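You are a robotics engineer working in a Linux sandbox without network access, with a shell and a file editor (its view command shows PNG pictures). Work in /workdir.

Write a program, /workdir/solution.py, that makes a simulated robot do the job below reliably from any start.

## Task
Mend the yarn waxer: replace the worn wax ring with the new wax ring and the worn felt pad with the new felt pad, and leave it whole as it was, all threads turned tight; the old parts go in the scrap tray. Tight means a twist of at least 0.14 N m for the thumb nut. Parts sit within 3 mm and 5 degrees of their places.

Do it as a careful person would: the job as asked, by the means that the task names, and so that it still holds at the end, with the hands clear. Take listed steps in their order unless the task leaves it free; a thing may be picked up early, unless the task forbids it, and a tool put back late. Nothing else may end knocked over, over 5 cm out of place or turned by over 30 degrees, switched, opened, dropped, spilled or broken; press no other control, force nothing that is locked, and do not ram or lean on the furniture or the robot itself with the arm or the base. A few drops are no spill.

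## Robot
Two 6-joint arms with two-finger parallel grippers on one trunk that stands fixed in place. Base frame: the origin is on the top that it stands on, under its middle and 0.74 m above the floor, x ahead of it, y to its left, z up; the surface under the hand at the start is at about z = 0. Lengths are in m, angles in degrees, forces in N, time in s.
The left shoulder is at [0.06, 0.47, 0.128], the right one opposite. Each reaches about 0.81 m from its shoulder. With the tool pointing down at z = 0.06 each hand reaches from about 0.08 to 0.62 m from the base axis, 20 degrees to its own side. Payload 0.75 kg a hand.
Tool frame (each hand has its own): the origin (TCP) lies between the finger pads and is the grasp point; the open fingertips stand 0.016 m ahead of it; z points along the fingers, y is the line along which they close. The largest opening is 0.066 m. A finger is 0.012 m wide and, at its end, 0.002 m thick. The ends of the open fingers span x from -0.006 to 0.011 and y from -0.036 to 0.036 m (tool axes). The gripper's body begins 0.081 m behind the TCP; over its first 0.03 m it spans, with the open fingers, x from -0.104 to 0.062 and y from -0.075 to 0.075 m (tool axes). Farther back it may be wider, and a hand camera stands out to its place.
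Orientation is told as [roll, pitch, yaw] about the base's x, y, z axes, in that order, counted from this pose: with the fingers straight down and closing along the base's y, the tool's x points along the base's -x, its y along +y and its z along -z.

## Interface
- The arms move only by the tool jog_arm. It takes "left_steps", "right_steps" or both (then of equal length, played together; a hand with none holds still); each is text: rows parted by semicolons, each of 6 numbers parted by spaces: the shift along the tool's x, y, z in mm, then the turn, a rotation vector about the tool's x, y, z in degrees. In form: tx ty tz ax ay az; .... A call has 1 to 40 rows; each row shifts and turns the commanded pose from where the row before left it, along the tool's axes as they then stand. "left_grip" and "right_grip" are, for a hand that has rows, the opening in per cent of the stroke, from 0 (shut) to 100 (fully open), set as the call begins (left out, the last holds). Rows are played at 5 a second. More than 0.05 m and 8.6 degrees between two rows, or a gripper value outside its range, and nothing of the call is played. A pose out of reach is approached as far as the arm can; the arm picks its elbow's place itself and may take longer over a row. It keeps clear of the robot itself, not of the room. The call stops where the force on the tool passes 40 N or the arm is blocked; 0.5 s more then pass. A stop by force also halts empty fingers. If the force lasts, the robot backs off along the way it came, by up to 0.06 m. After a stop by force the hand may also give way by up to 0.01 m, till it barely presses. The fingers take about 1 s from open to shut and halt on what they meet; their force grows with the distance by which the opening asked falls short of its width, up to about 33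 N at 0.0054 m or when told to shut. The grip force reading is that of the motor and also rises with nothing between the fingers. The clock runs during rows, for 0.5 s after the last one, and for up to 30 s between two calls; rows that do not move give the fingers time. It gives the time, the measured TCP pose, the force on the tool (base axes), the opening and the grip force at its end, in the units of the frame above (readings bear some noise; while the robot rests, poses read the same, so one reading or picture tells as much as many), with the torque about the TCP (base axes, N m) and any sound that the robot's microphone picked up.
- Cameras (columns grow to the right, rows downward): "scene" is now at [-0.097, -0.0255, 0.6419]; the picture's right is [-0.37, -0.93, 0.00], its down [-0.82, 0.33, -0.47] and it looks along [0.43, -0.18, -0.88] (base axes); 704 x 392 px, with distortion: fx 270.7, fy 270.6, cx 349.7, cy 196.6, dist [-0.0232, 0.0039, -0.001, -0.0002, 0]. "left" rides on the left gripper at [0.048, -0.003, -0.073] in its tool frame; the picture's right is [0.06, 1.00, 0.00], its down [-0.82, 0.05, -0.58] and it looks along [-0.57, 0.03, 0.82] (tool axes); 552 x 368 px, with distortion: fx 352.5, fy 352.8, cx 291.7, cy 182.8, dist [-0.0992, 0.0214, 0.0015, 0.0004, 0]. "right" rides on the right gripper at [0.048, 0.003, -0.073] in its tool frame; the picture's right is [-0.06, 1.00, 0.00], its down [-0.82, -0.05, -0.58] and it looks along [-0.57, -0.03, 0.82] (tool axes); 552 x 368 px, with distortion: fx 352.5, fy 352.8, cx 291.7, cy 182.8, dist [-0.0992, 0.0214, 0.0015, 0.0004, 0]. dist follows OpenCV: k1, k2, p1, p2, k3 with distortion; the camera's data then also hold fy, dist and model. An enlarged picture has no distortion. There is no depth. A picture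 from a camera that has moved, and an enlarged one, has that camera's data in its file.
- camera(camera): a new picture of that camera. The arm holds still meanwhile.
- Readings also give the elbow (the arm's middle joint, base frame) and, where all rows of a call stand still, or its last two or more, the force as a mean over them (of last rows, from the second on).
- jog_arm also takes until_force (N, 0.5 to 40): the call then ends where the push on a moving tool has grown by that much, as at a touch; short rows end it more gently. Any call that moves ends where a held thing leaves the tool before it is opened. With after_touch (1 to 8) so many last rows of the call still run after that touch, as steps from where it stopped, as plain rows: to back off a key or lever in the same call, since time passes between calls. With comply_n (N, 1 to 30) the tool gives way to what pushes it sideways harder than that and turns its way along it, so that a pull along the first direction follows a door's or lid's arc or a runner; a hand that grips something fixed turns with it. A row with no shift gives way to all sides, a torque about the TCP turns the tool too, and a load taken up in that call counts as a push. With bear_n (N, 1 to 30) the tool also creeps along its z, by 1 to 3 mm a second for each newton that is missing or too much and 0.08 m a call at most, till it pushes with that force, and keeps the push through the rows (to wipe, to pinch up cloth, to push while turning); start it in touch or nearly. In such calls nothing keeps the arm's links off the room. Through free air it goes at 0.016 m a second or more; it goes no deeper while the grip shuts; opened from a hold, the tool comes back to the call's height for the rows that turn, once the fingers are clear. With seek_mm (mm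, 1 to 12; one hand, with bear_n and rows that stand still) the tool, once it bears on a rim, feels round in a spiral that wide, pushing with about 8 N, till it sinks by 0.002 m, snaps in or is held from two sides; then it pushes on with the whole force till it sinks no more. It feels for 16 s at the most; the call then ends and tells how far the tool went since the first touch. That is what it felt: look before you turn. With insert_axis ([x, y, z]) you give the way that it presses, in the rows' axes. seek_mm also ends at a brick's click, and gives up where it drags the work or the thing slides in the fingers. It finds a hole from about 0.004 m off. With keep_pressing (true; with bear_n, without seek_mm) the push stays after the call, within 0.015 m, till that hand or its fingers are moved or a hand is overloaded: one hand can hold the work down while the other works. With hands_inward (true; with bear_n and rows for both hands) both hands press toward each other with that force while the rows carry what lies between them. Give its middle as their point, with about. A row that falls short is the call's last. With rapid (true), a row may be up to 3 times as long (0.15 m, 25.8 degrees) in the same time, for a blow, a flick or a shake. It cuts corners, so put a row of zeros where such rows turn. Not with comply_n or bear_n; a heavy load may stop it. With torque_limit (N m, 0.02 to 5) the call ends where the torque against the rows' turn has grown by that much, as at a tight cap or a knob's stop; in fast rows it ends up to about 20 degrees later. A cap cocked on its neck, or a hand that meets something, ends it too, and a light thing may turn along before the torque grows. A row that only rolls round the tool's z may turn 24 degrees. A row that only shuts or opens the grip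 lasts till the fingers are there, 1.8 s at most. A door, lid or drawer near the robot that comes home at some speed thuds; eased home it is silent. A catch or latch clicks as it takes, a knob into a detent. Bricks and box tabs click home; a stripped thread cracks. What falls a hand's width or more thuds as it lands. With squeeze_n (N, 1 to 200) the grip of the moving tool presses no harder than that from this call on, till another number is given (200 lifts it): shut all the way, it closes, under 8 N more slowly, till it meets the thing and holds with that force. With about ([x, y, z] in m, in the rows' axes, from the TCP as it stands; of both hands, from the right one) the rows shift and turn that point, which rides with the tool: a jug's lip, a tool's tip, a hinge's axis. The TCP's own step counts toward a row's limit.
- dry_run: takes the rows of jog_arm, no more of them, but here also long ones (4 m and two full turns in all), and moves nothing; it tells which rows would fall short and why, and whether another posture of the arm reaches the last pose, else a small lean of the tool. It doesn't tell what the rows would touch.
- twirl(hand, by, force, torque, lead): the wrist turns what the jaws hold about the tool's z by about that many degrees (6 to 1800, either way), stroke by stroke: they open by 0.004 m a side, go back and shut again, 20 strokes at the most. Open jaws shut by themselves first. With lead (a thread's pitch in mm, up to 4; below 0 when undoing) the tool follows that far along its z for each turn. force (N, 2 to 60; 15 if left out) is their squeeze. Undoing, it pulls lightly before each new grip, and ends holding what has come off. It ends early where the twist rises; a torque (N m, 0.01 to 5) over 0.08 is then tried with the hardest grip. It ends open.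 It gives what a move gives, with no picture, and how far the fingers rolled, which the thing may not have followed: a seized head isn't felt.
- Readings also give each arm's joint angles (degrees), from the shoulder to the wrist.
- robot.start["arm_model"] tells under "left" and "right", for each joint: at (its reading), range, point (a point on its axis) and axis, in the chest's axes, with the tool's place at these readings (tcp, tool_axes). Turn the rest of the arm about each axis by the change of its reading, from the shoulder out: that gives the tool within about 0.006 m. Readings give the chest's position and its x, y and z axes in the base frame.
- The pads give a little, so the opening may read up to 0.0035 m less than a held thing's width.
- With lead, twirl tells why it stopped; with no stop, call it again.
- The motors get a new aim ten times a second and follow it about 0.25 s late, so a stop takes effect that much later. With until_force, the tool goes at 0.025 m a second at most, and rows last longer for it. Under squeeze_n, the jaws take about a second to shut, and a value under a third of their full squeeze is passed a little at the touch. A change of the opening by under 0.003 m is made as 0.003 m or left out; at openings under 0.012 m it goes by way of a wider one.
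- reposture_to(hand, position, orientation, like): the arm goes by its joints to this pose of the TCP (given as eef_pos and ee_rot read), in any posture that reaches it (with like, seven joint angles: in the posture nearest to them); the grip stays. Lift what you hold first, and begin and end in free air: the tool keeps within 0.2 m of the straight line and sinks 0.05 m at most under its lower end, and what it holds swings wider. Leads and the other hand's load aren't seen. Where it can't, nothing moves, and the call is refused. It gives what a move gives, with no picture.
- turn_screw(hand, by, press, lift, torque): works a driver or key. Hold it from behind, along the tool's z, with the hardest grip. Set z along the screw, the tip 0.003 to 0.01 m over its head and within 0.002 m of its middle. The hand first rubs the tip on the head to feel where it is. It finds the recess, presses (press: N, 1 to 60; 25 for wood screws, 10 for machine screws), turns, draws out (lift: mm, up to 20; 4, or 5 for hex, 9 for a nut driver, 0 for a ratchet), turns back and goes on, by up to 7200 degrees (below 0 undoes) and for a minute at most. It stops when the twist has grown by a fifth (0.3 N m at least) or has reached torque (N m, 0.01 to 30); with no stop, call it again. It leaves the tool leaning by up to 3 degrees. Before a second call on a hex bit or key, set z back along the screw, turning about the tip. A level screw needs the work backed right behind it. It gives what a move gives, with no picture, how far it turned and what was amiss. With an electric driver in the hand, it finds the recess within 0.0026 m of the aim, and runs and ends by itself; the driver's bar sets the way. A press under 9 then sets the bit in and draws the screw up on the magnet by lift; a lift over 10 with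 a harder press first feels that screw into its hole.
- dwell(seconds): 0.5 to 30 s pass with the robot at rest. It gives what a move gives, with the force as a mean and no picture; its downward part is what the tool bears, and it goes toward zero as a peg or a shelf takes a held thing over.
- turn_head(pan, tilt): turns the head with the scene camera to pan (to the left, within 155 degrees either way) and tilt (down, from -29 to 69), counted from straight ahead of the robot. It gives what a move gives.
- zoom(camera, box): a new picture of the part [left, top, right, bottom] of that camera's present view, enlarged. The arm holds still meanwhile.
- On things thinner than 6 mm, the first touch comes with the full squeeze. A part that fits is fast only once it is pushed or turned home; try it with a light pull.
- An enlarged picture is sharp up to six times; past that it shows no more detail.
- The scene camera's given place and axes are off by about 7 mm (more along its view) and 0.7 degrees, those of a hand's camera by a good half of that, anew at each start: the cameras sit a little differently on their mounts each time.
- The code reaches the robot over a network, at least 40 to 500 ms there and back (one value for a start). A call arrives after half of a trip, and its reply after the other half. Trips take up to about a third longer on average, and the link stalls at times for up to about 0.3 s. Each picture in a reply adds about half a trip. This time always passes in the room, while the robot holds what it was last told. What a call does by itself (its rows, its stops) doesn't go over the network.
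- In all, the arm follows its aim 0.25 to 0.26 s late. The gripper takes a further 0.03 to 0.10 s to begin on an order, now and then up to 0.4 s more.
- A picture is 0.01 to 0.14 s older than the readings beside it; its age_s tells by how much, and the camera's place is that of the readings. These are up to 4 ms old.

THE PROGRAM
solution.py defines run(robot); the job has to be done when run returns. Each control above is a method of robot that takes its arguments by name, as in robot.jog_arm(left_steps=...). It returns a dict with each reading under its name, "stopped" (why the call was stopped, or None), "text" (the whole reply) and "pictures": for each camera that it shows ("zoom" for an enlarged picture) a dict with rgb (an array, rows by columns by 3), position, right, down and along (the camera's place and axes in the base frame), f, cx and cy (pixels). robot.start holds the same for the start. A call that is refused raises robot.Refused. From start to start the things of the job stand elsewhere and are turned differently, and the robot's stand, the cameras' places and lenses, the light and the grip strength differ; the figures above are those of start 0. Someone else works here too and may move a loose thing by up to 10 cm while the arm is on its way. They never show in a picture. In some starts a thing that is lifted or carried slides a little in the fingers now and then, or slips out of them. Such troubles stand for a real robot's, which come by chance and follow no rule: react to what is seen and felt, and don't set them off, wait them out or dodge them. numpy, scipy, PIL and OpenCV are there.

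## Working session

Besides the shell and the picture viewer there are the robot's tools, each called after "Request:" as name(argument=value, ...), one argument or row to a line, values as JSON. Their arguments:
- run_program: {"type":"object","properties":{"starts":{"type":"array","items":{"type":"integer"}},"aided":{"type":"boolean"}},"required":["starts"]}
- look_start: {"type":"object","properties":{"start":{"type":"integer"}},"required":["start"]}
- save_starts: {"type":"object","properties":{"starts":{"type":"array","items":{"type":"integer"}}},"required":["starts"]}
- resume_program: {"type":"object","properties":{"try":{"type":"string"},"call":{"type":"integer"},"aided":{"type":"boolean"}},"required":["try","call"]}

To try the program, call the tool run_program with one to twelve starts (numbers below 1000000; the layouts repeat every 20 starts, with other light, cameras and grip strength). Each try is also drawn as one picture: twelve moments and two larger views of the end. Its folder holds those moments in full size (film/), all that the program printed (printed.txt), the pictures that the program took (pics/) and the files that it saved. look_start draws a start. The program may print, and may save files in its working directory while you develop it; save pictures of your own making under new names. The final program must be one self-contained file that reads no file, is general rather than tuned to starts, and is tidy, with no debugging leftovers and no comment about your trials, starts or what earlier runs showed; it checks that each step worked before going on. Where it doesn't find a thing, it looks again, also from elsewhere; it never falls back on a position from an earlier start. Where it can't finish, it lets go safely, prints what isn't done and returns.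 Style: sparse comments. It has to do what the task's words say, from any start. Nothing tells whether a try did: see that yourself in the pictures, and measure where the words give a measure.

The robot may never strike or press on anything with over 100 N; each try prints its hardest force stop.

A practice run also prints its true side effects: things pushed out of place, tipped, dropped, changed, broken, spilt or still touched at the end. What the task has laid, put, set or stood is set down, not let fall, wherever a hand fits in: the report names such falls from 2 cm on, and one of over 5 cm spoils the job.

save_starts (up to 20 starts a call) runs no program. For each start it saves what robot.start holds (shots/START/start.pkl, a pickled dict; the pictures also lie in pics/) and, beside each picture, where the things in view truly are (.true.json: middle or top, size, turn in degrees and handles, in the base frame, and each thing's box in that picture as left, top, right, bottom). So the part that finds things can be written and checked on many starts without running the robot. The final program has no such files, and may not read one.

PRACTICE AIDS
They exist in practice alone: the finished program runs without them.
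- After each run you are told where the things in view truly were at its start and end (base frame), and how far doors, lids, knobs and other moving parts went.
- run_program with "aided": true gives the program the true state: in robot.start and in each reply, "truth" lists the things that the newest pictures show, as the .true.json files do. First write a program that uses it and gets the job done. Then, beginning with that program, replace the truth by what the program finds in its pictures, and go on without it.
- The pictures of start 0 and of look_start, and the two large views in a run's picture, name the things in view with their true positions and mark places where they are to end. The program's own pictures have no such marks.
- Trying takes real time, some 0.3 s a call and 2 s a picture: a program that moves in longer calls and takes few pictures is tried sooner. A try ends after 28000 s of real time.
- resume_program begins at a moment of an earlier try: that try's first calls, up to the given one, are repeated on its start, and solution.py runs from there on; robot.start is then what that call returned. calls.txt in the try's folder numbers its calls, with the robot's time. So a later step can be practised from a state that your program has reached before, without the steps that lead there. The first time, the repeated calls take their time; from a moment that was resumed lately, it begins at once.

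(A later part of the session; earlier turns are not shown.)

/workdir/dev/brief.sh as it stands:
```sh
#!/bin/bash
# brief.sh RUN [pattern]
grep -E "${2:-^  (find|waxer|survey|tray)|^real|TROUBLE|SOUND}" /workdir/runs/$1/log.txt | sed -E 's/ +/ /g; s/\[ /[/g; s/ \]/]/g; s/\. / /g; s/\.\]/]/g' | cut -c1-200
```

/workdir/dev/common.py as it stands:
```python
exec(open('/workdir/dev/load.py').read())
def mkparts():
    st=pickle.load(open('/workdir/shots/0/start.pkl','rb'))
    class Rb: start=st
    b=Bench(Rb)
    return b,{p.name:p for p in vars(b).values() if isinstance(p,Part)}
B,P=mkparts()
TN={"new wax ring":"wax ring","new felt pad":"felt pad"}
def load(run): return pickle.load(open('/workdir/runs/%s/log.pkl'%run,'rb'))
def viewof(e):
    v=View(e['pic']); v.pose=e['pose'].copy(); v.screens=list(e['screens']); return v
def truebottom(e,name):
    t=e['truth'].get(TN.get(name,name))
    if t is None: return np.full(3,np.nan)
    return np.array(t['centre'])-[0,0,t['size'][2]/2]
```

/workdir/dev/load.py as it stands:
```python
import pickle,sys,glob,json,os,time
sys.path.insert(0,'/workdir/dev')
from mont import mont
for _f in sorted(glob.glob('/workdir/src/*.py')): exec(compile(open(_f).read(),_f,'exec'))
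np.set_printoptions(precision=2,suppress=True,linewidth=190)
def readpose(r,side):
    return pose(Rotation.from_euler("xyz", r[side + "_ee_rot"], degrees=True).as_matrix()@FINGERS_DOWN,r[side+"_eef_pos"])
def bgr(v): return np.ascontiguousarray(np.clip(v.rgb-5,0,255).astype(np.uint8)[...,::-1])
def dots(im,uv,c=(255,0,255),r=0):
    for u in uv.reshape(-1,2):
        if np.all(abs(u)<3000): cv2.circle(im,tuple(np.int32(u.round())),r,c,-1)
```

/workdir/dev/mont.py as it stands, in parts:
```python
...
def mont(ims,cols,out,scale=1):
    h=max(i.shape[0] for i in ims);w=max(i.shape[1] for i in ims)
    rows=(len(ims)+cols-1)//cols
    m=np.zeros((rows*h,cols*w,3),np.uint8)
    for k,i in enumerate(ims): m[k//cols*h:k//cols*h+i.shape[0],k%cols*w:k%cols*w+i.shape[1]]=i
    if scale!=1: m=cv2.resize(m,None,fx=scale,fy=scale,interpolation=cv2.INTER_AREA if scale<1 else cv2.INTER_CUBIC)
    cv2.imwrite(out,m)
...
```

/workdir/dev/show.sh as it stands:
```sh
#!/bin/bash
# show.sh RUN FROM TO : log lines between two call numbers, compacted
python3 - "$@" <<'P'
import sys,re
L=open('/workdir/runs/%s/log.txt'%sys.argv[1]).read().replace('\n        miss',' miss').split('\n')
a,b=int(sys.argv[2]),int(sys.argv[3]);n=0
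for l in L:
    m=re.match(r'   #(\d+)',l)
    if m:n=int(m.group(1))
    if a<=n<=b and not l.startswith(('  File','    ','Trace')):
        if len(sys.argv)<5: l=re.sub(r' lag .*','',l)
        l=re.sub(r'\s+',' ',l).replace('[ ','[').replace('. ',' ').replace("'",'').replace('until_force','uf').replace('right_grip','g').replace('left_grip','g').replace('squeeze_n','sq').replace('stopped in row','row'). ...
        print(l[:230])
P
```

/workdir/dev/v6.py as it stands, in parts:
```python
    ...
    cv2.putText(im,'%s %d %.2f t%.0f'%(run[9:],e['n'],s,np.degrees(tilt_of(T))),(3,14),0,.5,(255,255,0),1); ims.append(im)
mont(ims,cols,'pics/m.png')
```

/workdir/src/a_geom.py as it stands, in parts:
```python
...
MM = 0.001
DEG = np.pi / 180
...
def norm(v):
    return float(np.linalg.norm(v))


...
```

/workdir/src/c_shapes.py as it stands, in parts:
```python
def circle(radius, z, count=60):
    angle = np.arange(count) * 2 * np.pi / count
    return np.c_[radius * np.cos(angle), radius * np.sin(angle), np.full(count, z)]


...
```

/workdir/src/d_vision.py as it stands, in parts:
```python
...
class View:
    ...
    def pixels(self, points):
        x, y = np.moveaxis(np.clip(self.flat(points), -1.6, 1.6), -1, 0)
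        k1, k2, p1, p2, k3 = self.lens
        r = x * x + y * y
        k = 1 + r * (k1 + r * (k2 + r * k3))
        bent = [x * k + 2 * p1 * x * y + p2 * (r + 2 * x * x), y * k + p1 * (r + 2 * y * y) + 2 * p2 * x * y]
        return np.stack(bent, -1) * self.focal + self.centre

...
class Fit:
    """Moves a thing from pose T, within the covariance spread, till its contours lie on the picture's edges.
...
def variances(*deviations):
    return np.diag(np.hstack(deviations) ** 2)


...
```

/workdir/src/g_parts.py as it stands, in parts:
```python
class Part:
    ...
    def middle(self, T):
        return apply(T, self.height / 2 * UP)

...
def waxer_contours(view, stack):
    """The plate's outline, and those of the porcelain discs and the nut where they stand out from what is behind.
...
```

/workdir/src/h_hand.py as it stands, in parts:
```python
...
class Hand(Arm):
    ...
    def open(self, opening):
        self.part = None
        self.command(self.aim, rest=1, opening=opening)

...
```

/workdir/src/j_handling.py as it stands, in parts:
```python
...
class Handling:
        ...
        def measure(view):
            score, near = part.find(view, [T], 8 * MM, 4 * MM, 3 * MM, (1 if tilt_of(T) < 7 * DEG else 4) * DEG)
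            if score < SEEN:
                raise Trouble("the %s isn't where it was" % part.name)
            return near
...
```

```bash
cd /workdir && cat > /tmp/t1.py <<'E'
exec(open('/workdir/dev/common.py').read())
import glob
for run in sorted(glob.glob('runs/039_*')):
    run=run[5:]; out=[]
    for e in load(run):
        if e['kind']=='waxer':
            v=viewof(e); v.screens=v.screens[:-1] if e['ok'] else v.screens
            c=waxer_contours(v,{P[n]:h for n,h in e['stack'].items()})
            f=Fit(v,e['T'],variances([1*MM]*3,[.4*DEG]*3),c,(8,6,4,3,2))
            st=Fit.measure(v,f.pose,c(f.pose,2),2)[0]
            if f.matches[1:].sum()<25 or f.share<.7 or not e['ok']: out.append('%d:%s sh%.2f plate %d/%d rest %d/%d'%(e['n'],e['ok'],f.share,f.matches[0],(st==0).sum(),f.matches[1:].sum(),(st>0).sum()))
    print(run,*out,sep='\n   ')
E
python3 /tmp/t1.py; dev/brief.sh 039_start15 'TROUBLE|^(look_for|set_down|pick|recover|park|install)' | head -60
```

```text
039_start10
   108:True sh0.99 plate 57/57 rest 17/18
   203:True sh0.99 plate 43/43 rest 23/24
   267:True sh1.00 plate 41/41 rest 16/16
   297:False sh1.00 plate 40/40 rest 4/4
   297:False sh1.00 plate 40/40 rest 4/4
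   303:False sh1.00 plate 38/38 rest 5/5
   303:False sh1.00 plate 38/38 rest 5/5
   311:False sh1.00 plate 38/38 rest 4/4
   311:False sh1.00 plate 38/38 rest 4/4
   317:False sh1.00 plate 37/37 rest 5/4
   317:False sh1.00 plate 37/37 rest 5/4
   324:False sh1.00 plate 38/38 rest 4/4
   324:False sh1.00 plate 38/38 rest 4/4
   330:False sh1.00 plate 38/38 rest 4/4
   330:False sh1.00 plate 38/38 rest 4/4
   337:False sh1.00 plate 37/37 rest 4/4
   337:False sh1.00 plate 37/37 rest 4/4
   343:False sh1.00 plate 38/38 rest 4/4
   343:False sh1.00 plate 38/38 rest 4/4
   350:False sh1.00 plate 38/38 rest 4/3
   350:False sh1.00 plate 38/38 rest 4/3
   356:False sh1.00 plate 39/39 rest 3/3
   356:False sh1.00 plate 39/39 rest 3/3
   363:False sh1.00 plate 42/42 rest 4/3
   363:False sh1.00 plate 42/42 rest 4/3
   368:False sh1.00 plate 47/47 rest 3/3
   368:False sh1.00 plate 47/47 rest 3/3
039_start12
   10:False sh0.10 plate 1/42 rest 11/82
   10:False sh0.10 plate 1/42 rest 11/82
   15:False sh0.10 plate 1/43 rest 11/81
   121:True sh1.00 plate 70/70 rest 24/25
   310:True sh1.00 plate 35/35 rest 18/18
   366:True sh1.00 plate 61/60 rest 23/23
   425:True sh1.00 plate 41/41 rest 19/19
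039_start15
   308:True sh0.98 plate 31/31 rest 15/16
   310:True sh0.97 plate 58/59 rest 16/18
   319:False sh0.00 plate 0/0 rest 0/0
   319:False sh0.00 plate 0/0 rest 0/0
   323:False sh0.00 plate 0/0 rest 0/0
   323:False sh0.00 plate 0/0 rest 0/0
   326:False sh0.00 plate 0/8 rest 0/15
   326:False sh0.00 plate 0/8 rest 0/15
   337:False sh0.00 plate 0/0 rest 0/0
   337:False sh0.00 plate 0/0 rest 0/0
   340:False sh0.00 plate 0/0 rest 0/0
   340:False sh0.00 plate 0/0 rest 0/0
   354:False sh0.00 plate 0/0 rest 0/0
   354:False sh0.00 plate 0/0 rest 0/0
   356:False sh0.00 plate 0/0 rest 0/0
   356:False sh0.00 plate 0/0 rest 0/0
   365:False sh0.00 plate 0/0 rest 0/0
   365:False sh0.00 plate 0/0 rest 0/0
   369:False sh0.00 plate 0/0 rest 0/0
   369:False sh0.00 plate 0/0 rest 0/0
   372:False sh0.00 plate 0/6 rest 0/12
   372:False sh0.00 plate 0/6 rest 0/12
   383:False sh0.00 plate 0/0 rest 0/0
   383:False sh0.00 plate 0/0 rest 0/0
   386:False sh0.00 plate 0/0 rest 0/0
   386:False sh0.00 plate 0/0 rest 0/0
   396:False sh0.00 plate 0/0 rest 0/0
   396:False sh0.00 plate 0/0 rest 0/0
   400:False sh0.00 plate 0/0 rest 0/0
   400:False sh0.00 plate 0/0 rest 0/0
   403:False sh0.00 plate 0/8 rest 0/17
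   403:False sh0.00 plate 0/8 rest 0/17
   414:False sh0.00 plate 0/0 rest 0/0
   414:False sh0.00 plate 0/0 rest 0/0
   417:False sh0.00 plate 0/0 rest 0/0
   417:False sh0.00 plate 0/0 rest 0/0
   427:False sh0.00 plate 0/0 rest 0/0
   427:False sh0.00 plate 0/0 rest 0/0
   431:False sh0.00 plate 0/0 rest 0/0
   431:False sh0.00 plate 0/0 rest 0/0
   434:False sh0.00 plate 0/9 rest 0/23
   434:False sh0.00 plate 0/9 rest 0/23
   445:False sh0.00 plate 0/0 rest 0/0
   445:False sh0.00 plate 0/0 rest 0/0
   448:False sh0.00 plate 0/0 rest 0/0
   448:False sh0.00 plate 0/0 rest 0/0
   458:False sh0.00 plate 0/0 rest 0/0
   458:False sh0.00 plate 0/0 rest 0/0
   462:False sh0.00 plate 0/0 rest 0/0
   462:False sh0.00 plate 0/0 rest 0/0
   465:False sh0.00 plate 0/9 rest 0/19
   465:False sh0.00 plate 0/9 rest 0/19
   490:False sh0.00 plate 0/0 rest 0/0
   490:False sh0.00 plate 0/0 rest 0/0
   494:False sh0.00 plate 0/0 rest 0/0
   494:False sh0.00 plate 0/0 rest 0/0
   497:False sh0.00 plate 0/7 rest 0/10
   497:False sh0.00 plate 0/7 rest 0/10
   508:False sh0.00 plate 0/0 rest 0/0
   508:False sh0.00 plate 0/0 rest 0/0
   511:False sh0.00 plate 0/0 rest 0/0
   511:False sh0.00 plate 0/0 rest 0/0
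   530:False sh1.00 plate 28/28 rest 0/0
   530:False sh1.00 plate 28/28 rest 0/0
   541:False sh0.00 plate 0/0 rest 0/0
   541:False sh0.00 plate 0/0 rest 0/0
   545:False sh0.00 plate 0/0 rest 0/0
   545:False sh0.00 plate 0/0 rest 0/0
   548:False sh0.00 plate 0/6 rest 0/0
   548:False sh0.00 plate 0/6 rest 0/0
039_start18
   10:False sh0.03 plate 2/141 rest 5/82
   125:True sh1.00 plate 71/71 rest 19/19
   267:True sh1.00 plate 55/55 rest 24/24
   297:True sh1.00 plate 54/54 rest 21/21
   351:True sh1.00 plate 66/66 rest 24/25
   380:True sh1.00 plate 56/56 rest 19/19
   407:True sh1.00 plate 58/58 rest 17/17
039_start4
   115:True sh1.00 plate 73/73 rest 19/20
   311:True sh1.00 plate 35/35 rest 23/23
   341:True sh1.00 plate 35/35 rest 13/13
   408:True sh1.00 plate 55/55 rest 18/18
   437:True sh1.00 plate 42/42 rest 17/17
   465:True sh1.00 plate 45/45 rest 16/16
039_start5
   10:False sh0.03 plate 1/140 rest 6/80
   121:True sh1.00 plate 71/71 rest 20/20
   324:True sh1.00 plate 51/51 rest 16/16
   384:True sh1.00 plate 50/50 rest 15/15
   411:True sh1.00 plate 52/52 rest 15/15
039_start6
   13:False sh0.16 plate 10/49 rest 11/82
   114:True sh0.97 plate 69/69 rest 19/22
   299:True sh0.97 plate 45/45 rest 22/24
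   331:True sh1.00 plate 35/35 rest 18/19
   360:True sh1.00 plate 48/48 rest 18/18
   392:True sh1.00 plate 45/45 rest 15/15
   431:True sh0.97 plate 47/47 rest 13/15
039_start7
   10:False sh0.13 plate 5/46 rest 12/85
   13:False sh0.09 plate 0/43 rest 11/82
   261:False sh0.00 plate 0/0 rest 0/0
   261:False sh0.00 plate 0/0 rest 0/0
   443:True sh1.00 plate 53/53 rest 23/22
look_for new wax ring (after #16)
look_for new felt pad (after #17)
park thumb nut (after #18)
set_down right (after #92)
park thumb nut (after #102)
park brass weight (after #102)
set_down right (after #116)
park brass weight (after #126)
TROUBLE the worn felt pad slipped out of the fingers (after #138)
recover worn felt pad (after #138)
look_for worn felt pad (after #143)
TROUBLE the worn felt pad slipped out of the fingers (after #155)
recover worn felt pad (after #155)
look_for worn felt pad (after #160)
TROUBLE the worn felt pad slipped out of the fingers (after #170)
recover worn felt pad (after #170)
look_for worn felt pad (after #175)
set_down right (after #194)
park porcelain disc (after #208)
set_down right (after #224)
park porcelain disc (after #234)
set_down right (after #255)
install new wax ring (after #268)
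pick left new wax ring (after #268)
set_down left (after #281)
pick right new wax ring (after #291)
TROUBLE the new wax ring isn't where it was (after #298)
recover new wax ring (after #298)
look_for new wax ring (after #302)
TROUBLE the new wax ring can't be found (after #326)
recover new wax ring (after #326)
look_for new wax ring (after #330)
install new wax ring (after #340)
pick right new wax ring (after #340)
TROUBLE the new wax ring isn't where it was (after #344)
recover new wax ring (after #344)
look_for new wax ring (after #348)
TROUBLE the new wax ring can't be found (after #372)
recover new wax ring (after #372)
look_for new wax ring (after #376)
TROUBLE the new wax ring can't be found (after #403)
recover new wax ring (after #403)
look_for new wax ring (after #407)
TROUBLE the new wax ring can't be found (after #434)
recover new wax ring (after #434)
look_for new wax ring (after #438)
install new wax ring (after #465)
pick right new wax ring (after #465)
TROUBLE the new wax ring isn't where it was (after #469)
recover new wax ring (after #469)
look_for new wax ring (after #473)
TROUBLE the new wax ring can't be found (after #497)
recover new wax ring (after #497)
look_for new wax ring (after #501)
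install new wax ring (after #511)
pick right new wax ring (after #511)
TROUBLE the fingers met something beside the new wax ring (after #520)
recover new wax ring (after #520)
look_for new wax ring (after #524)
TROUBLE the new wax ring can't be found (after #548)
```

```bash
cd /workdir && ls runs/039_start15 runs/039_start15/film; dev/show.sh 039_start15 511 522; ls runs/039_start15/pics | wc -l
```

```text
runs/039_start15:
calls.txt
cmds.pkl
film
film.png
log.pkl
log.txt
pics
printed.txt
solution.py

runs/039_start15/film:
00_0s.png
01_36s.png
02_76s.png
03_115s.png
04_160s.png
05_225s.png
06_350s.png
07_483s.png
08_641s.png
09_755s.png
10_884s.png
11_992s.png
 #511 camera {camera: right}
 waxer[511] False 
 waxer[511] False rough
spot new wax ring (after #511)
 find[511] identify new wax ring 5 score 0.18 at [448.9 -407.6 -5.4] moved [9.7 6.7 -5.4] tilt 0 -true [392.9 -349.6 -5.4]
 find[511] identify new wax ring 66 score 0.28 at [430.4 -414.5 1.4] moved [-8.9 -3.1 -4.8] tilt 30 -true [378.4 -356.2 0.3]
 find[511] identify new wax ring 5 score 0.04 at [289.6 -506.3 -3 ] moved [-0.1 2.3 -7 ] tilt 0 -true [233.7 -448.3 -3 ]
 find[511] identify new wax ring 66 score 0.33 at [280.5 -506.7 11.9] moved [-9.3 -0.8 3.8] tilt 43 -true [229.9 -447.8 9.8]
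 find[511] identify new wax ring 5 score 0.70 at [278.3 -246.8 -14.5] moved [-7.1 -8.4 -14.5] tilt 1 -true [222.2 -188.9 -14.5]
 find[511] identify new wax ring 66 score 0.60 at [283.7 -235.5 -14 ] moved [-1.7 0.2 -20.2] tilt 25 -true [229.3 -174.5 -14.8]
 find[511] identify new wax ring 5 score 0.00 at [536.3 -580.2 -6 ] moved [0 0 -6.] tilt 0 -true [480.3 -522.2 -6 ]
 find[511] identify new wax ring 66 score 0.00 at [538 -588 19.] moved [1.7 -10.6 12.8] tilt 90 -true [480.3 -522.2 11 ]
install new wax ring (after #511)
fetch new wax ring (after #511)
pick right new wax ring (after #511)
 #512 r [-195.2 60.2 11.4 -4.6 -1.2 -31 ] p [199.2 -427.8 157.8] F [-2.8 -0.9 -1 ] tz 0.01 w 65.4/0.0 miss [2.9 3 0.3]
 #513 r [-180.4 9.3 11.2 -2.9 1.3 15.2] {g: 100.0} p [266.6 -262.2 158 ] F [-2.3 -3 0.4] tz 0.05 w 65.4/0.1 miss [0.3 -6.8 -0.6]
 #514 r [0.9 -3.4 83.4 0.6 -1 1.5] {uf: 20} p [269.1 -255.8 79 ] F [-0.3 -0.6 2.2] tz 0.02 w 65.4/0.1 miss [0.9 0.5 0.3]
 #515 camera {camera: right}
 find[515] identify new wax ring 5 score 0.63 at [270.9 -266.7 -15.9] moved [-7.3 -19.7 -15.9] tilt 0 -true [215 -208.7 -15.9]
 find[515] identify new wax ring 66 score 0.51 at [275.7 -261.3 -13.3] moved [-2.6 -17.1 -19.4] tilt 34 -true [216.8 -206.7 -14.6]
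close_on right new wax ring (after #515)
 #516 r [0.6 -11.7 46.4 0.2 0.7 15.8] {uf: 20, g: 81.69} p [275.1 -258.6 32.5] F [0.6 0.1 2.3] tz 0.03 w 54.0/0.2 miss [1.1 0.5 0.9]
 #517 camera {camera: right}
 find[517] measure new wax ring 1 score 0.63 at [270.7 -267 -10.6] moved [-0.2 -0.3 5.3] tilt 0 -true [214.8 -209 -10.6]
 #518 r [0.3 -0.5 3.3 0 0.2 0.1] {uf: 12} p [275.6 -259.3 29 ] F [-0.5 0.6 1.8] tz 0.00 w 54.0/0.1 miss [1.6 0 0.1]
 #519 r [1.4 0.1 11.1 -0 0.3 0 ] {uf: 12} p [275.1 -259.9 18 ] F [0.1 -0.4 6.1] tz 0.00 w 54.0/0.0 miss [0.8 -0.4 0.2]
 #520 r [0.2 0.4 5.1 -0 0.2 -0 ] {uf: 12} p [274.9 -259.9 18.1] F [0.1 0.1 0.7] tz 0.07 w 54.0/0.6 STOP touch miss [0.6 -0.4 5.3]
TROUBLE the fingers met something beside the new wax ring (after #520)
recover new wax ring (after #520)
survey (after #520)
 #521 r [-3.2 14.4 -145.4 -1.2 -0.8 -1.9] p [271.9 -259 158.1] F [1.3 0.5 -2.6] tz 0.02 w 54.0/0.0 miss [0.6 -0.8 -0.6]
 #522 r [47 -190.6 -65.8 1.6 -3.3 43.8] p [303.6 -459.9 209.2] F [1.1 -0.9 -3.1] tz 0.00 w 54.0/0.0 miss [1.5 1.2 -4.1]
346
```

```bash
cd /workdir && cat > /tmp/t2.py <<'E'
exec(open('/workdir/dev/common.py').read())
L=load('039_start15'); ims=[]; seen=set()
for e in L:
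    if e['n'] in (298,301,515,518,519,523,524) and e['n'] not in seen:
        seen.add(e['n']); v=viewof(e); im=bgr(v).copy()
        for r,z in ((0.06,0),(0.03,0)): dots(im,v.pixels(circle(r,z)),(255,0,255),1)
        cv2.putText(im,'%d'%e['n'],(3,14),0,.5,(255,255,0),1); ims.append(cv2.resize(im,(int(im.shape[1]*368/im.shape[0]),368)))
print(seen); mont(ims,3,'pics/m.png')
E
python3 /tmp/t2.py
```

```text
{515, 298, 523, 524, 301}
```

View /workdir/pics/m.png

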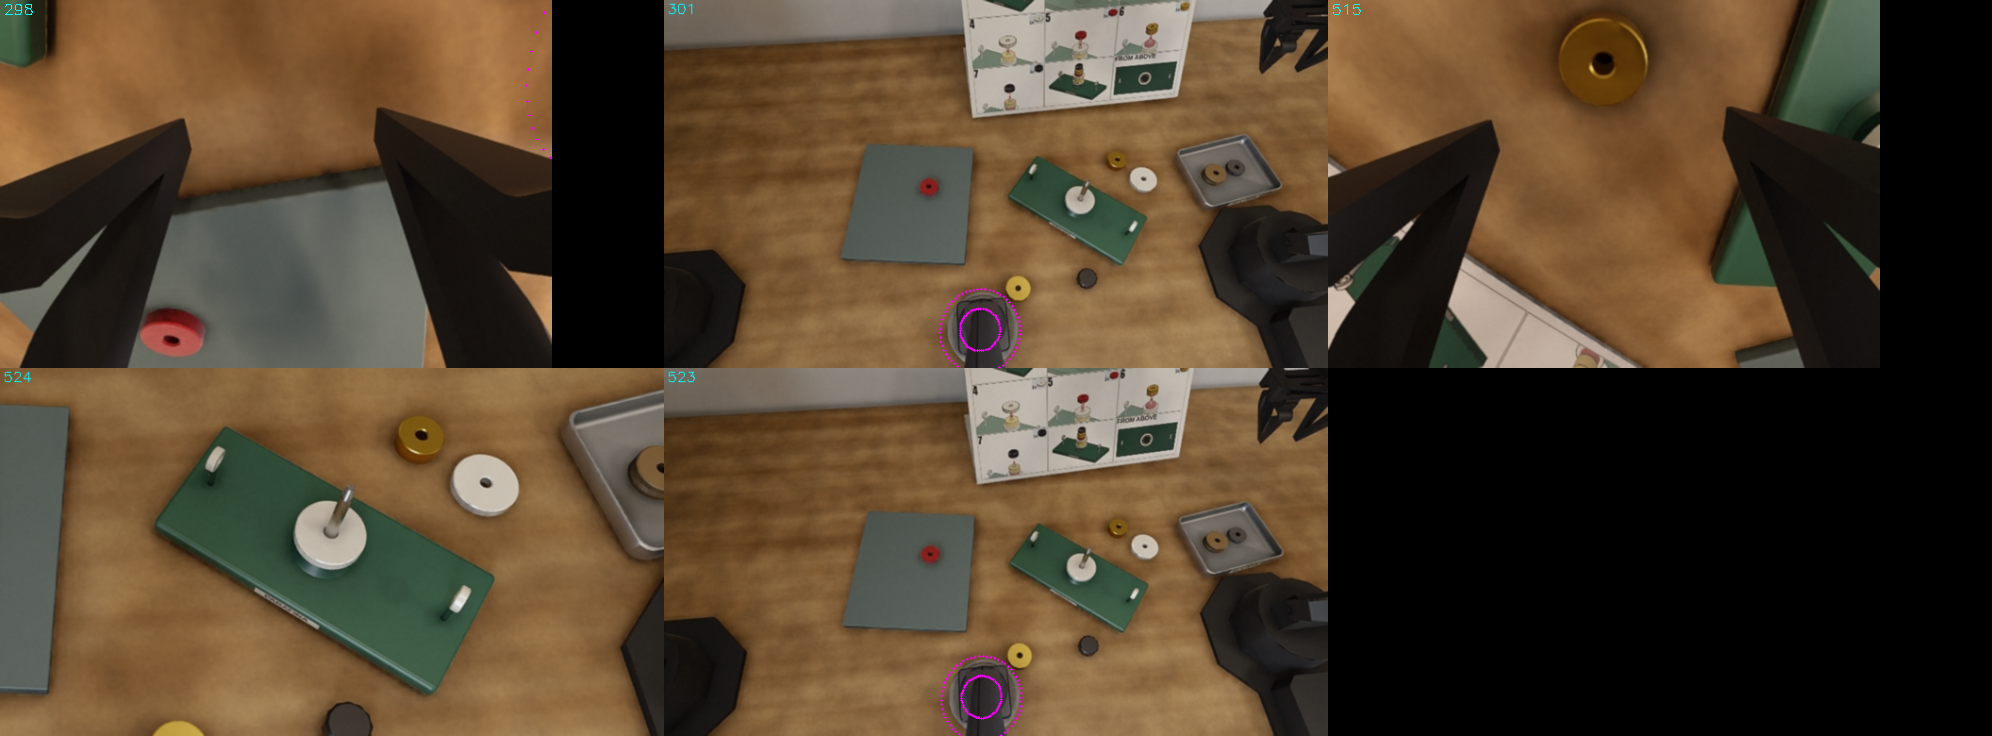

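View /workdir/runs/039_start15/film.png

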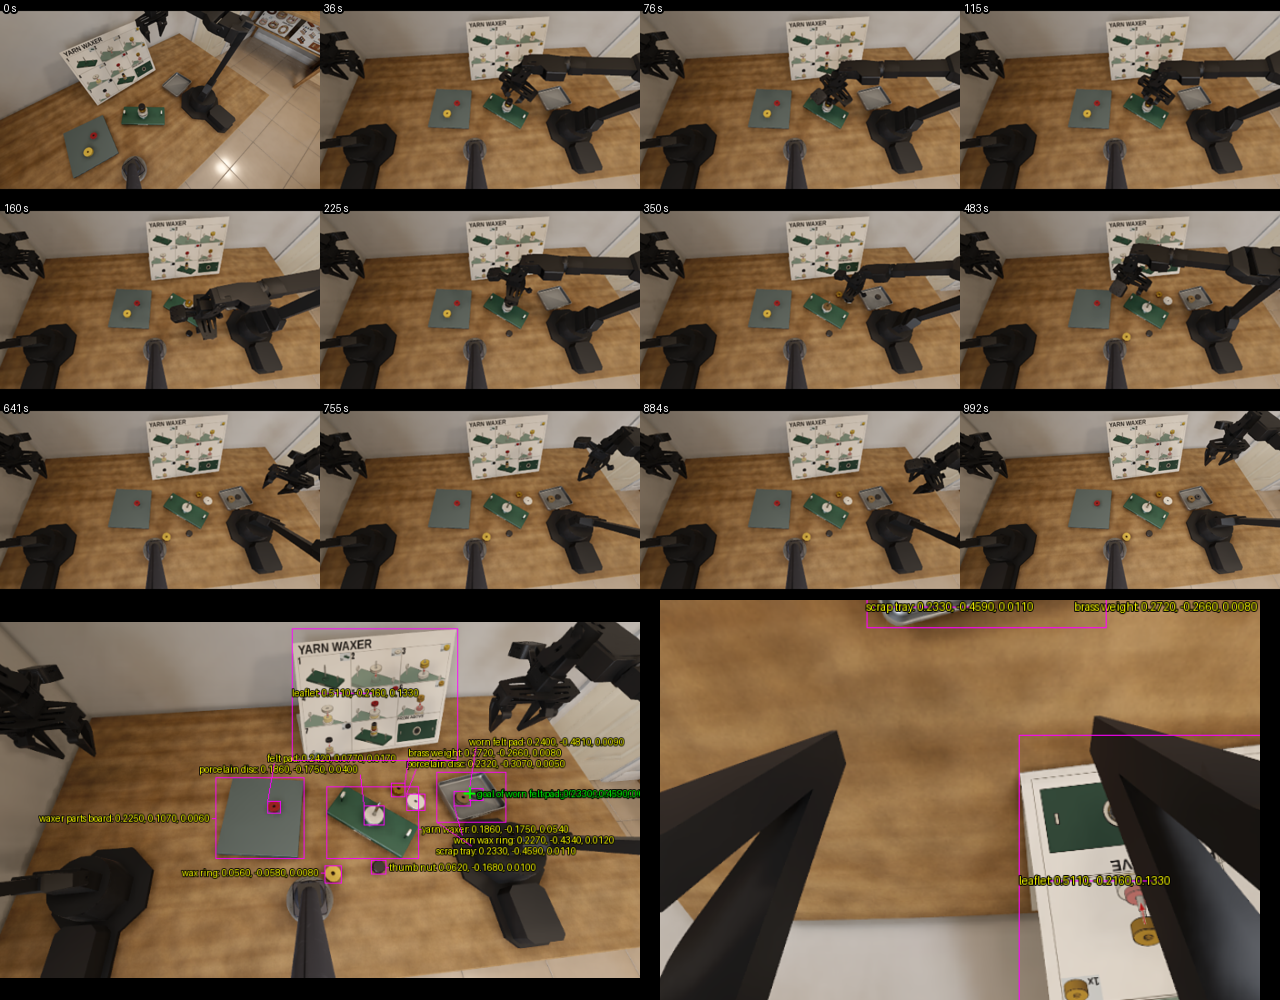

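```bash
cd /workdir && cat > /tmp/t3.py <<'E'
exec(open('/workdir/dev/common.py').read())
import glob
for run in sorted(glob.glob('runs/039_*')):
    last=None
    for e in load(run[5:]):
        t=e['truth'].get('leaflet')
        if t and (last is None or norm(np.array(t['centre'])-last)>0.0008):
            last=np.array(t['centre']); print(run,e['n'],{k:v for k,v in t.items() if k in('centre','size','turn','tilt')})
E
python3 /tmp/t3.py; ls dev
```

```text
runs/039_start10 8 {'centre': [0.595, 0.088, 0.133], 'size': [0.42, 0.193, 0.265], 'tilt': 0}
runs/039_start12 8 {'centre': [0.585, 0.035, 0.133], 'size': [0.42, 0.193, 0.265], 'tilt': 0}
runs/039_start15 8 {'centre': [0.501, -0.214, 0.133], 'size': [0.42, 0.193, 0.265], 'tilt': 0}
runs/039_start15 344 {'centre': [0.51, -0.216, 0.133], 'size': [0.42, 0.193, 0.265], 'tilt': 0}
runs/039_start15 348 {'centre': [0.511, -0.216, 0.133], 'size': [0.42, 0.193, 0.265], 'tilt': 0}
runs/039_start18 8 {'centre': [0.56, -0.059, 0.133], 'size': [0.42, 0.193, 0.265], 'tilt': 0}
runs/039_start4 8 {'centre': [0.478, -0.033, 0.133], 'size': [0.42, 0.193, 0.265], 'tilt': 0}
runs/039_start5 8 {'centre': [0.606, -0.034, 0.133], 'size': [0.42, 0.193, 0.265], 'tilt': 0}
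runs/039_start6 8 {'centre': [0.497, -0.079, 0.133], 'size': [0.42, 0.193, 0.265], 'tilt': 0}
runs/039_start7 8 {'centre': [0.494, -0.116, 0.133], 'size': [0.42, 0.193, 0.265], 'tilt': 0}
arm1.py
bench.py
brief.sh
common.py
crop.py
e1.py
e10.py
e2.py
e3.py
e4.py
e5.py
e6.py
e7.py
e8.py
e9.py
err.pkl
f1.py
f2.py
feltfit.py
fing.py
geo.py
lib0.py
load.py
mont.py
nutc.py
nutfit.py
nutv.py
s1.py
s2.py
show.sh
sub.py
t1.py
t2.py
t3.py
t4.py
t5.py
t6.py
t_open.py
t_servo.py
tail.py
v1.py
v2.py
v3.py
v4.py
v5.py
v6.py
vis0.py
wfit.py
x_bear.py
x_creep.py
x_screw.py
x_seek.py
x_t.py
```

```bash
cd /workdir && dev/show.sh 039_start15 334 348 | grep -v 'find\['; cat dev/x_t.py dev/x_screw.py | head -70
```

```text
 #334 zoom {camera: scene, box: [178, 88, 220, 121]}
 #335 r [33.9 -12.9 24.7 -0.4 -1.1 53.6] p [267.6 -456 188.9] F [2.8 -1 1.5] tz 0.02 w 65.4/0.1 miss [-0.5 -0.1 1.5]
 #336 r [9.8 -31.8 26.8 0.6 -0.1 53.1] {g: 100.0} p [234 -450.3 162.1] F [3.2 -0.5 1.5] tz 0.01 w 65.4/0.1 miss [-0.1 0.6 0.6]
 #337 camera {camera: right}
 waxer[337] False 
 waxer[337] False rough
spot new wax ring (after #337)
 #338 r [-65.1 -57.8 -8.5 -1.6 -0.6 -75.5] p [192.5 -534.3 162.6] F [1.3 -0.2 0.5] tz -0.02 w 65.4/0.2 miss [1.9 1.6 0.8]
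 #339 r [47.7 -83.6 -5.1 3.5 -0.4 -74.8] {g: 100.0} p [141.3 -620.2 158.6] F [-1.2 1.7 -1.3] tz 0.01 w 65.4/0.1 miss [-1.2 3.6 -3 ]
 #340 camera {camera: right}
 waxer[340] False 
 waxer[340] False rough
spot new wax ring (after #340)
install new wax ring (after #340)
fetch new wax ring (after #340)
pick right new wax ring (after #340)
 #341 r [-185.9 1.8 11.9 -2.9 -0.5 0.7] p [276.5 -501.1 159.3] F [-3.1 0.9 -1.7] tz 0.05 w 65.4/0.1 miss [1.7 1.4 0.9]
 #342 r [-168.6 36.2 7.7 -5.6 5.5 34 ] {g: 100.0} p [414.9 -393.5 158.5] F [-4.8 -1.3 -2.1] tz -0.01 w 65.4/0.1 miss [0.8 -1 -1.1]
 #343 r [-2.6 -8.7 74 -0 -0 1.2] {uf: 20} p [416.9 -392.4 90.2] F [-1.8 -0.5 7.3] tz -0.02 w 65.4/0.0 miss [1.7 0.8 2.1]
 #344 camera {camera: right}
TROUBLE the new wax ring isnt where it was (after #344)
recover new wax ring (after #344)
survey (after #344)
 #345 r [3.2 10.9 -80.6 -0.4 -1.5 -1.3] p [415.7 -390.6 156 ] F [1.2 0.4 -1.6] tz 0.01 w 65.4/0.1 miss [-0 0.8 -3.8]
 #346 r [123.9 -60.2 -54.4 2.9 -5.2 8.7] p [299.2 -461.9 213.9] F [4 -0.1 2 ] tz -0.02 w 65.4/0.0 miss [-2 -1 0.8]
 #347 zoom {camera: scene, box: [112, 98, 588, 304]}
 #348 zoom {camera: scene, box: [347, 163, 476, 272]}
 waxer[348] True rough [182.6 -178.9 -0 ] tilt 0.01 -true [-3.4 -3.9]
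 survey True [230 -460.] [220 102.5]
look_for new wax ring (after #348)
spot new wax ring (after #348)
def run(robot):
    r = robot.jog_arm(right_steps="-0.2 -0.3 4.1 0 0 0; -0.2 -0.3 4.1 0 0 0; -0.2 -0.3 4.1 0 0 0", until_force=10)
    print(r["stopped"], r["right_eef_pos"], r["right_ft_force"])
    print([l for l in r["text"].split("\n") if ":" not in l or len(l) > 70])
    r = robot.jog_arm(right_steps="0 0 0 0 0 0; 0 0 0 0 0 0"); print(r["stopped"], r["right_eef_pos"], r["right_ft_force"])
    r = robot.jog_arm(right_steps="0 0 -10 0 0 0; 0 0 -10 0 0 0"); print(r["stopped"], r["right_eef_pos"], r["right_ft_force"])
def _mend(self):
    bench = self.bench
    self.get_bearings()
    self.unscrew()
    self.park(bench.nut)
    self.fetch(bench.nut)
    self.screw()
    self.look_at_waxer()
    self.right.withdraw()
Job.mend = _mend
```

```bash
cd /workdir && cat > /tmp/t4.py <<'E'
exec(open('/workdir/dev/common.py').read())
import glob
rows=[]
for run in sorted(glob.glob('runs/03[5-9]_*')):
    try: L=load(run[5:])
    except Exception: continue
    for e in L:
        if e['kind']=='part' and e['how'] in('identify','measure') and len(e['poses'])<10:
            t=e['truth'].get(TN.get(e['name'],e['name']))
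            if not t: continue
            d=(P[e['name']].middle(e['fit'])-t['centre'])*1e3
            head=e['pose'][2,3]>.5
            rows.append((run[5:],e['n'],e['name'],head,norm(d[:2])<(22 if head else 10),e['score'],d[2],norm(d[:2])))
for head in (True,False):
    for name in P:
        r=[x for x in rows if x[2]==name and x[3]==head and x[4]]
        if r: print('head' if head else 'hand',name,len(r),'score',np.percentile([x[5] for x in r],[0,10,50,100]).round(2),'dz',np.percentile([x[6] for x in r],[0,10,50,90,100]).round(1))
print([(x[0],x[1],x[2],x[3],round(x[5],2),round(x[6])) for x in rows if not x[4] and x[5]>.36])
E
python3 - <<'E'
import numpy as np
np.set_printoptions(precision=2,suppress=True,linewidth=200)
exec(open('/tmp/t4.py').read().replace("import glob","import glob; np.set_printoptions(precision=2)"))
E
```

```text
head brass weight 1 score [1.03 1.03 1.03 1.03] dz [-7.8 -7.8 -7.8 -7.8 -7.8]
head thumb nut 9 score [0.04 0.04 0.05 0.66] dz [-17.2 -16.4 -10.7  -5.2  -4.3]
head new wax ring 24 score [0.42 0.89 1.06 1.13] dz [-8.9 -4.4 -2.2 -0.6  0.2]
head new felt pad 15 score [0.57 0.73 0.98 1.06] dz [-7.  -6.5 -3.9  0.2  2.4]
hand worn wax ring 25 score [0.33 0.41 0.89 1.12] dz [-7.4 -4.4  1.7  3.6  5.2]
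hand porcelain disc 24 score [0.94 0.96 1.01 1.09] dz [-3.2 -2.4 -1.4 -0.3  0.2]
hand worn felt pad 21 score [0.71 0.74 0.99 1.15] dz [-4.  -1.9  1.   2.9  3.2]
hand brass weight 22 score [0.59 0.68 0.88 1.06] dz [-3.4 -1.9 -0.8  0.2  0.7]
hand thumb nut 34 score [0.11 0.19 0.74 0.98] dz [-10.7  -1.8   0.9   3.7   8.9]
hand new wax ring 46 score [0.59 0.93 1.07 1.25] dz [-3.3 -2.1 -0.4  0.3  1.7]
hand new felt pad 41 score [0.79 0.83 0.98 1.16] dz [-4.2 -3.1 -1.2  0.   0.7]
[('035_start12', 542, 'thumb nut', np.True_, np.float64(0.36), 3), ('035_start12', 545, 'thumb nut', np.False_, np.float64(0.4), -23), ('035_start12', 547, 'thumb nut', np.False_, np.float64(0.39), -17), ('035_start12', 576, 'thumb nut', np.False_, np.float64(0.41), 7), ('039_start15', 511, 'new wax ring', np.False_, np.float64(0.7), -14), ('039_start15', 515, 'new wax ring', np.False_, np.float64(0.63), -16), ('039_start15', 517, 'new wax ring', np.False_, np.float64(0.63), -11), ('039_start7', 185, 'worn felt pad', np.False_, np.float64(1.09), -1), ('039_start7', 288, 'worn wax ring', np.False_, np.float64(0.96), 2), ('039_start7', 559, 'worn felt pad', np.False_, np.float64(1.11), -1), ('039_start7', 561, 'worn wax ring', np.False_, np.float64(0.97), 2)]
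```

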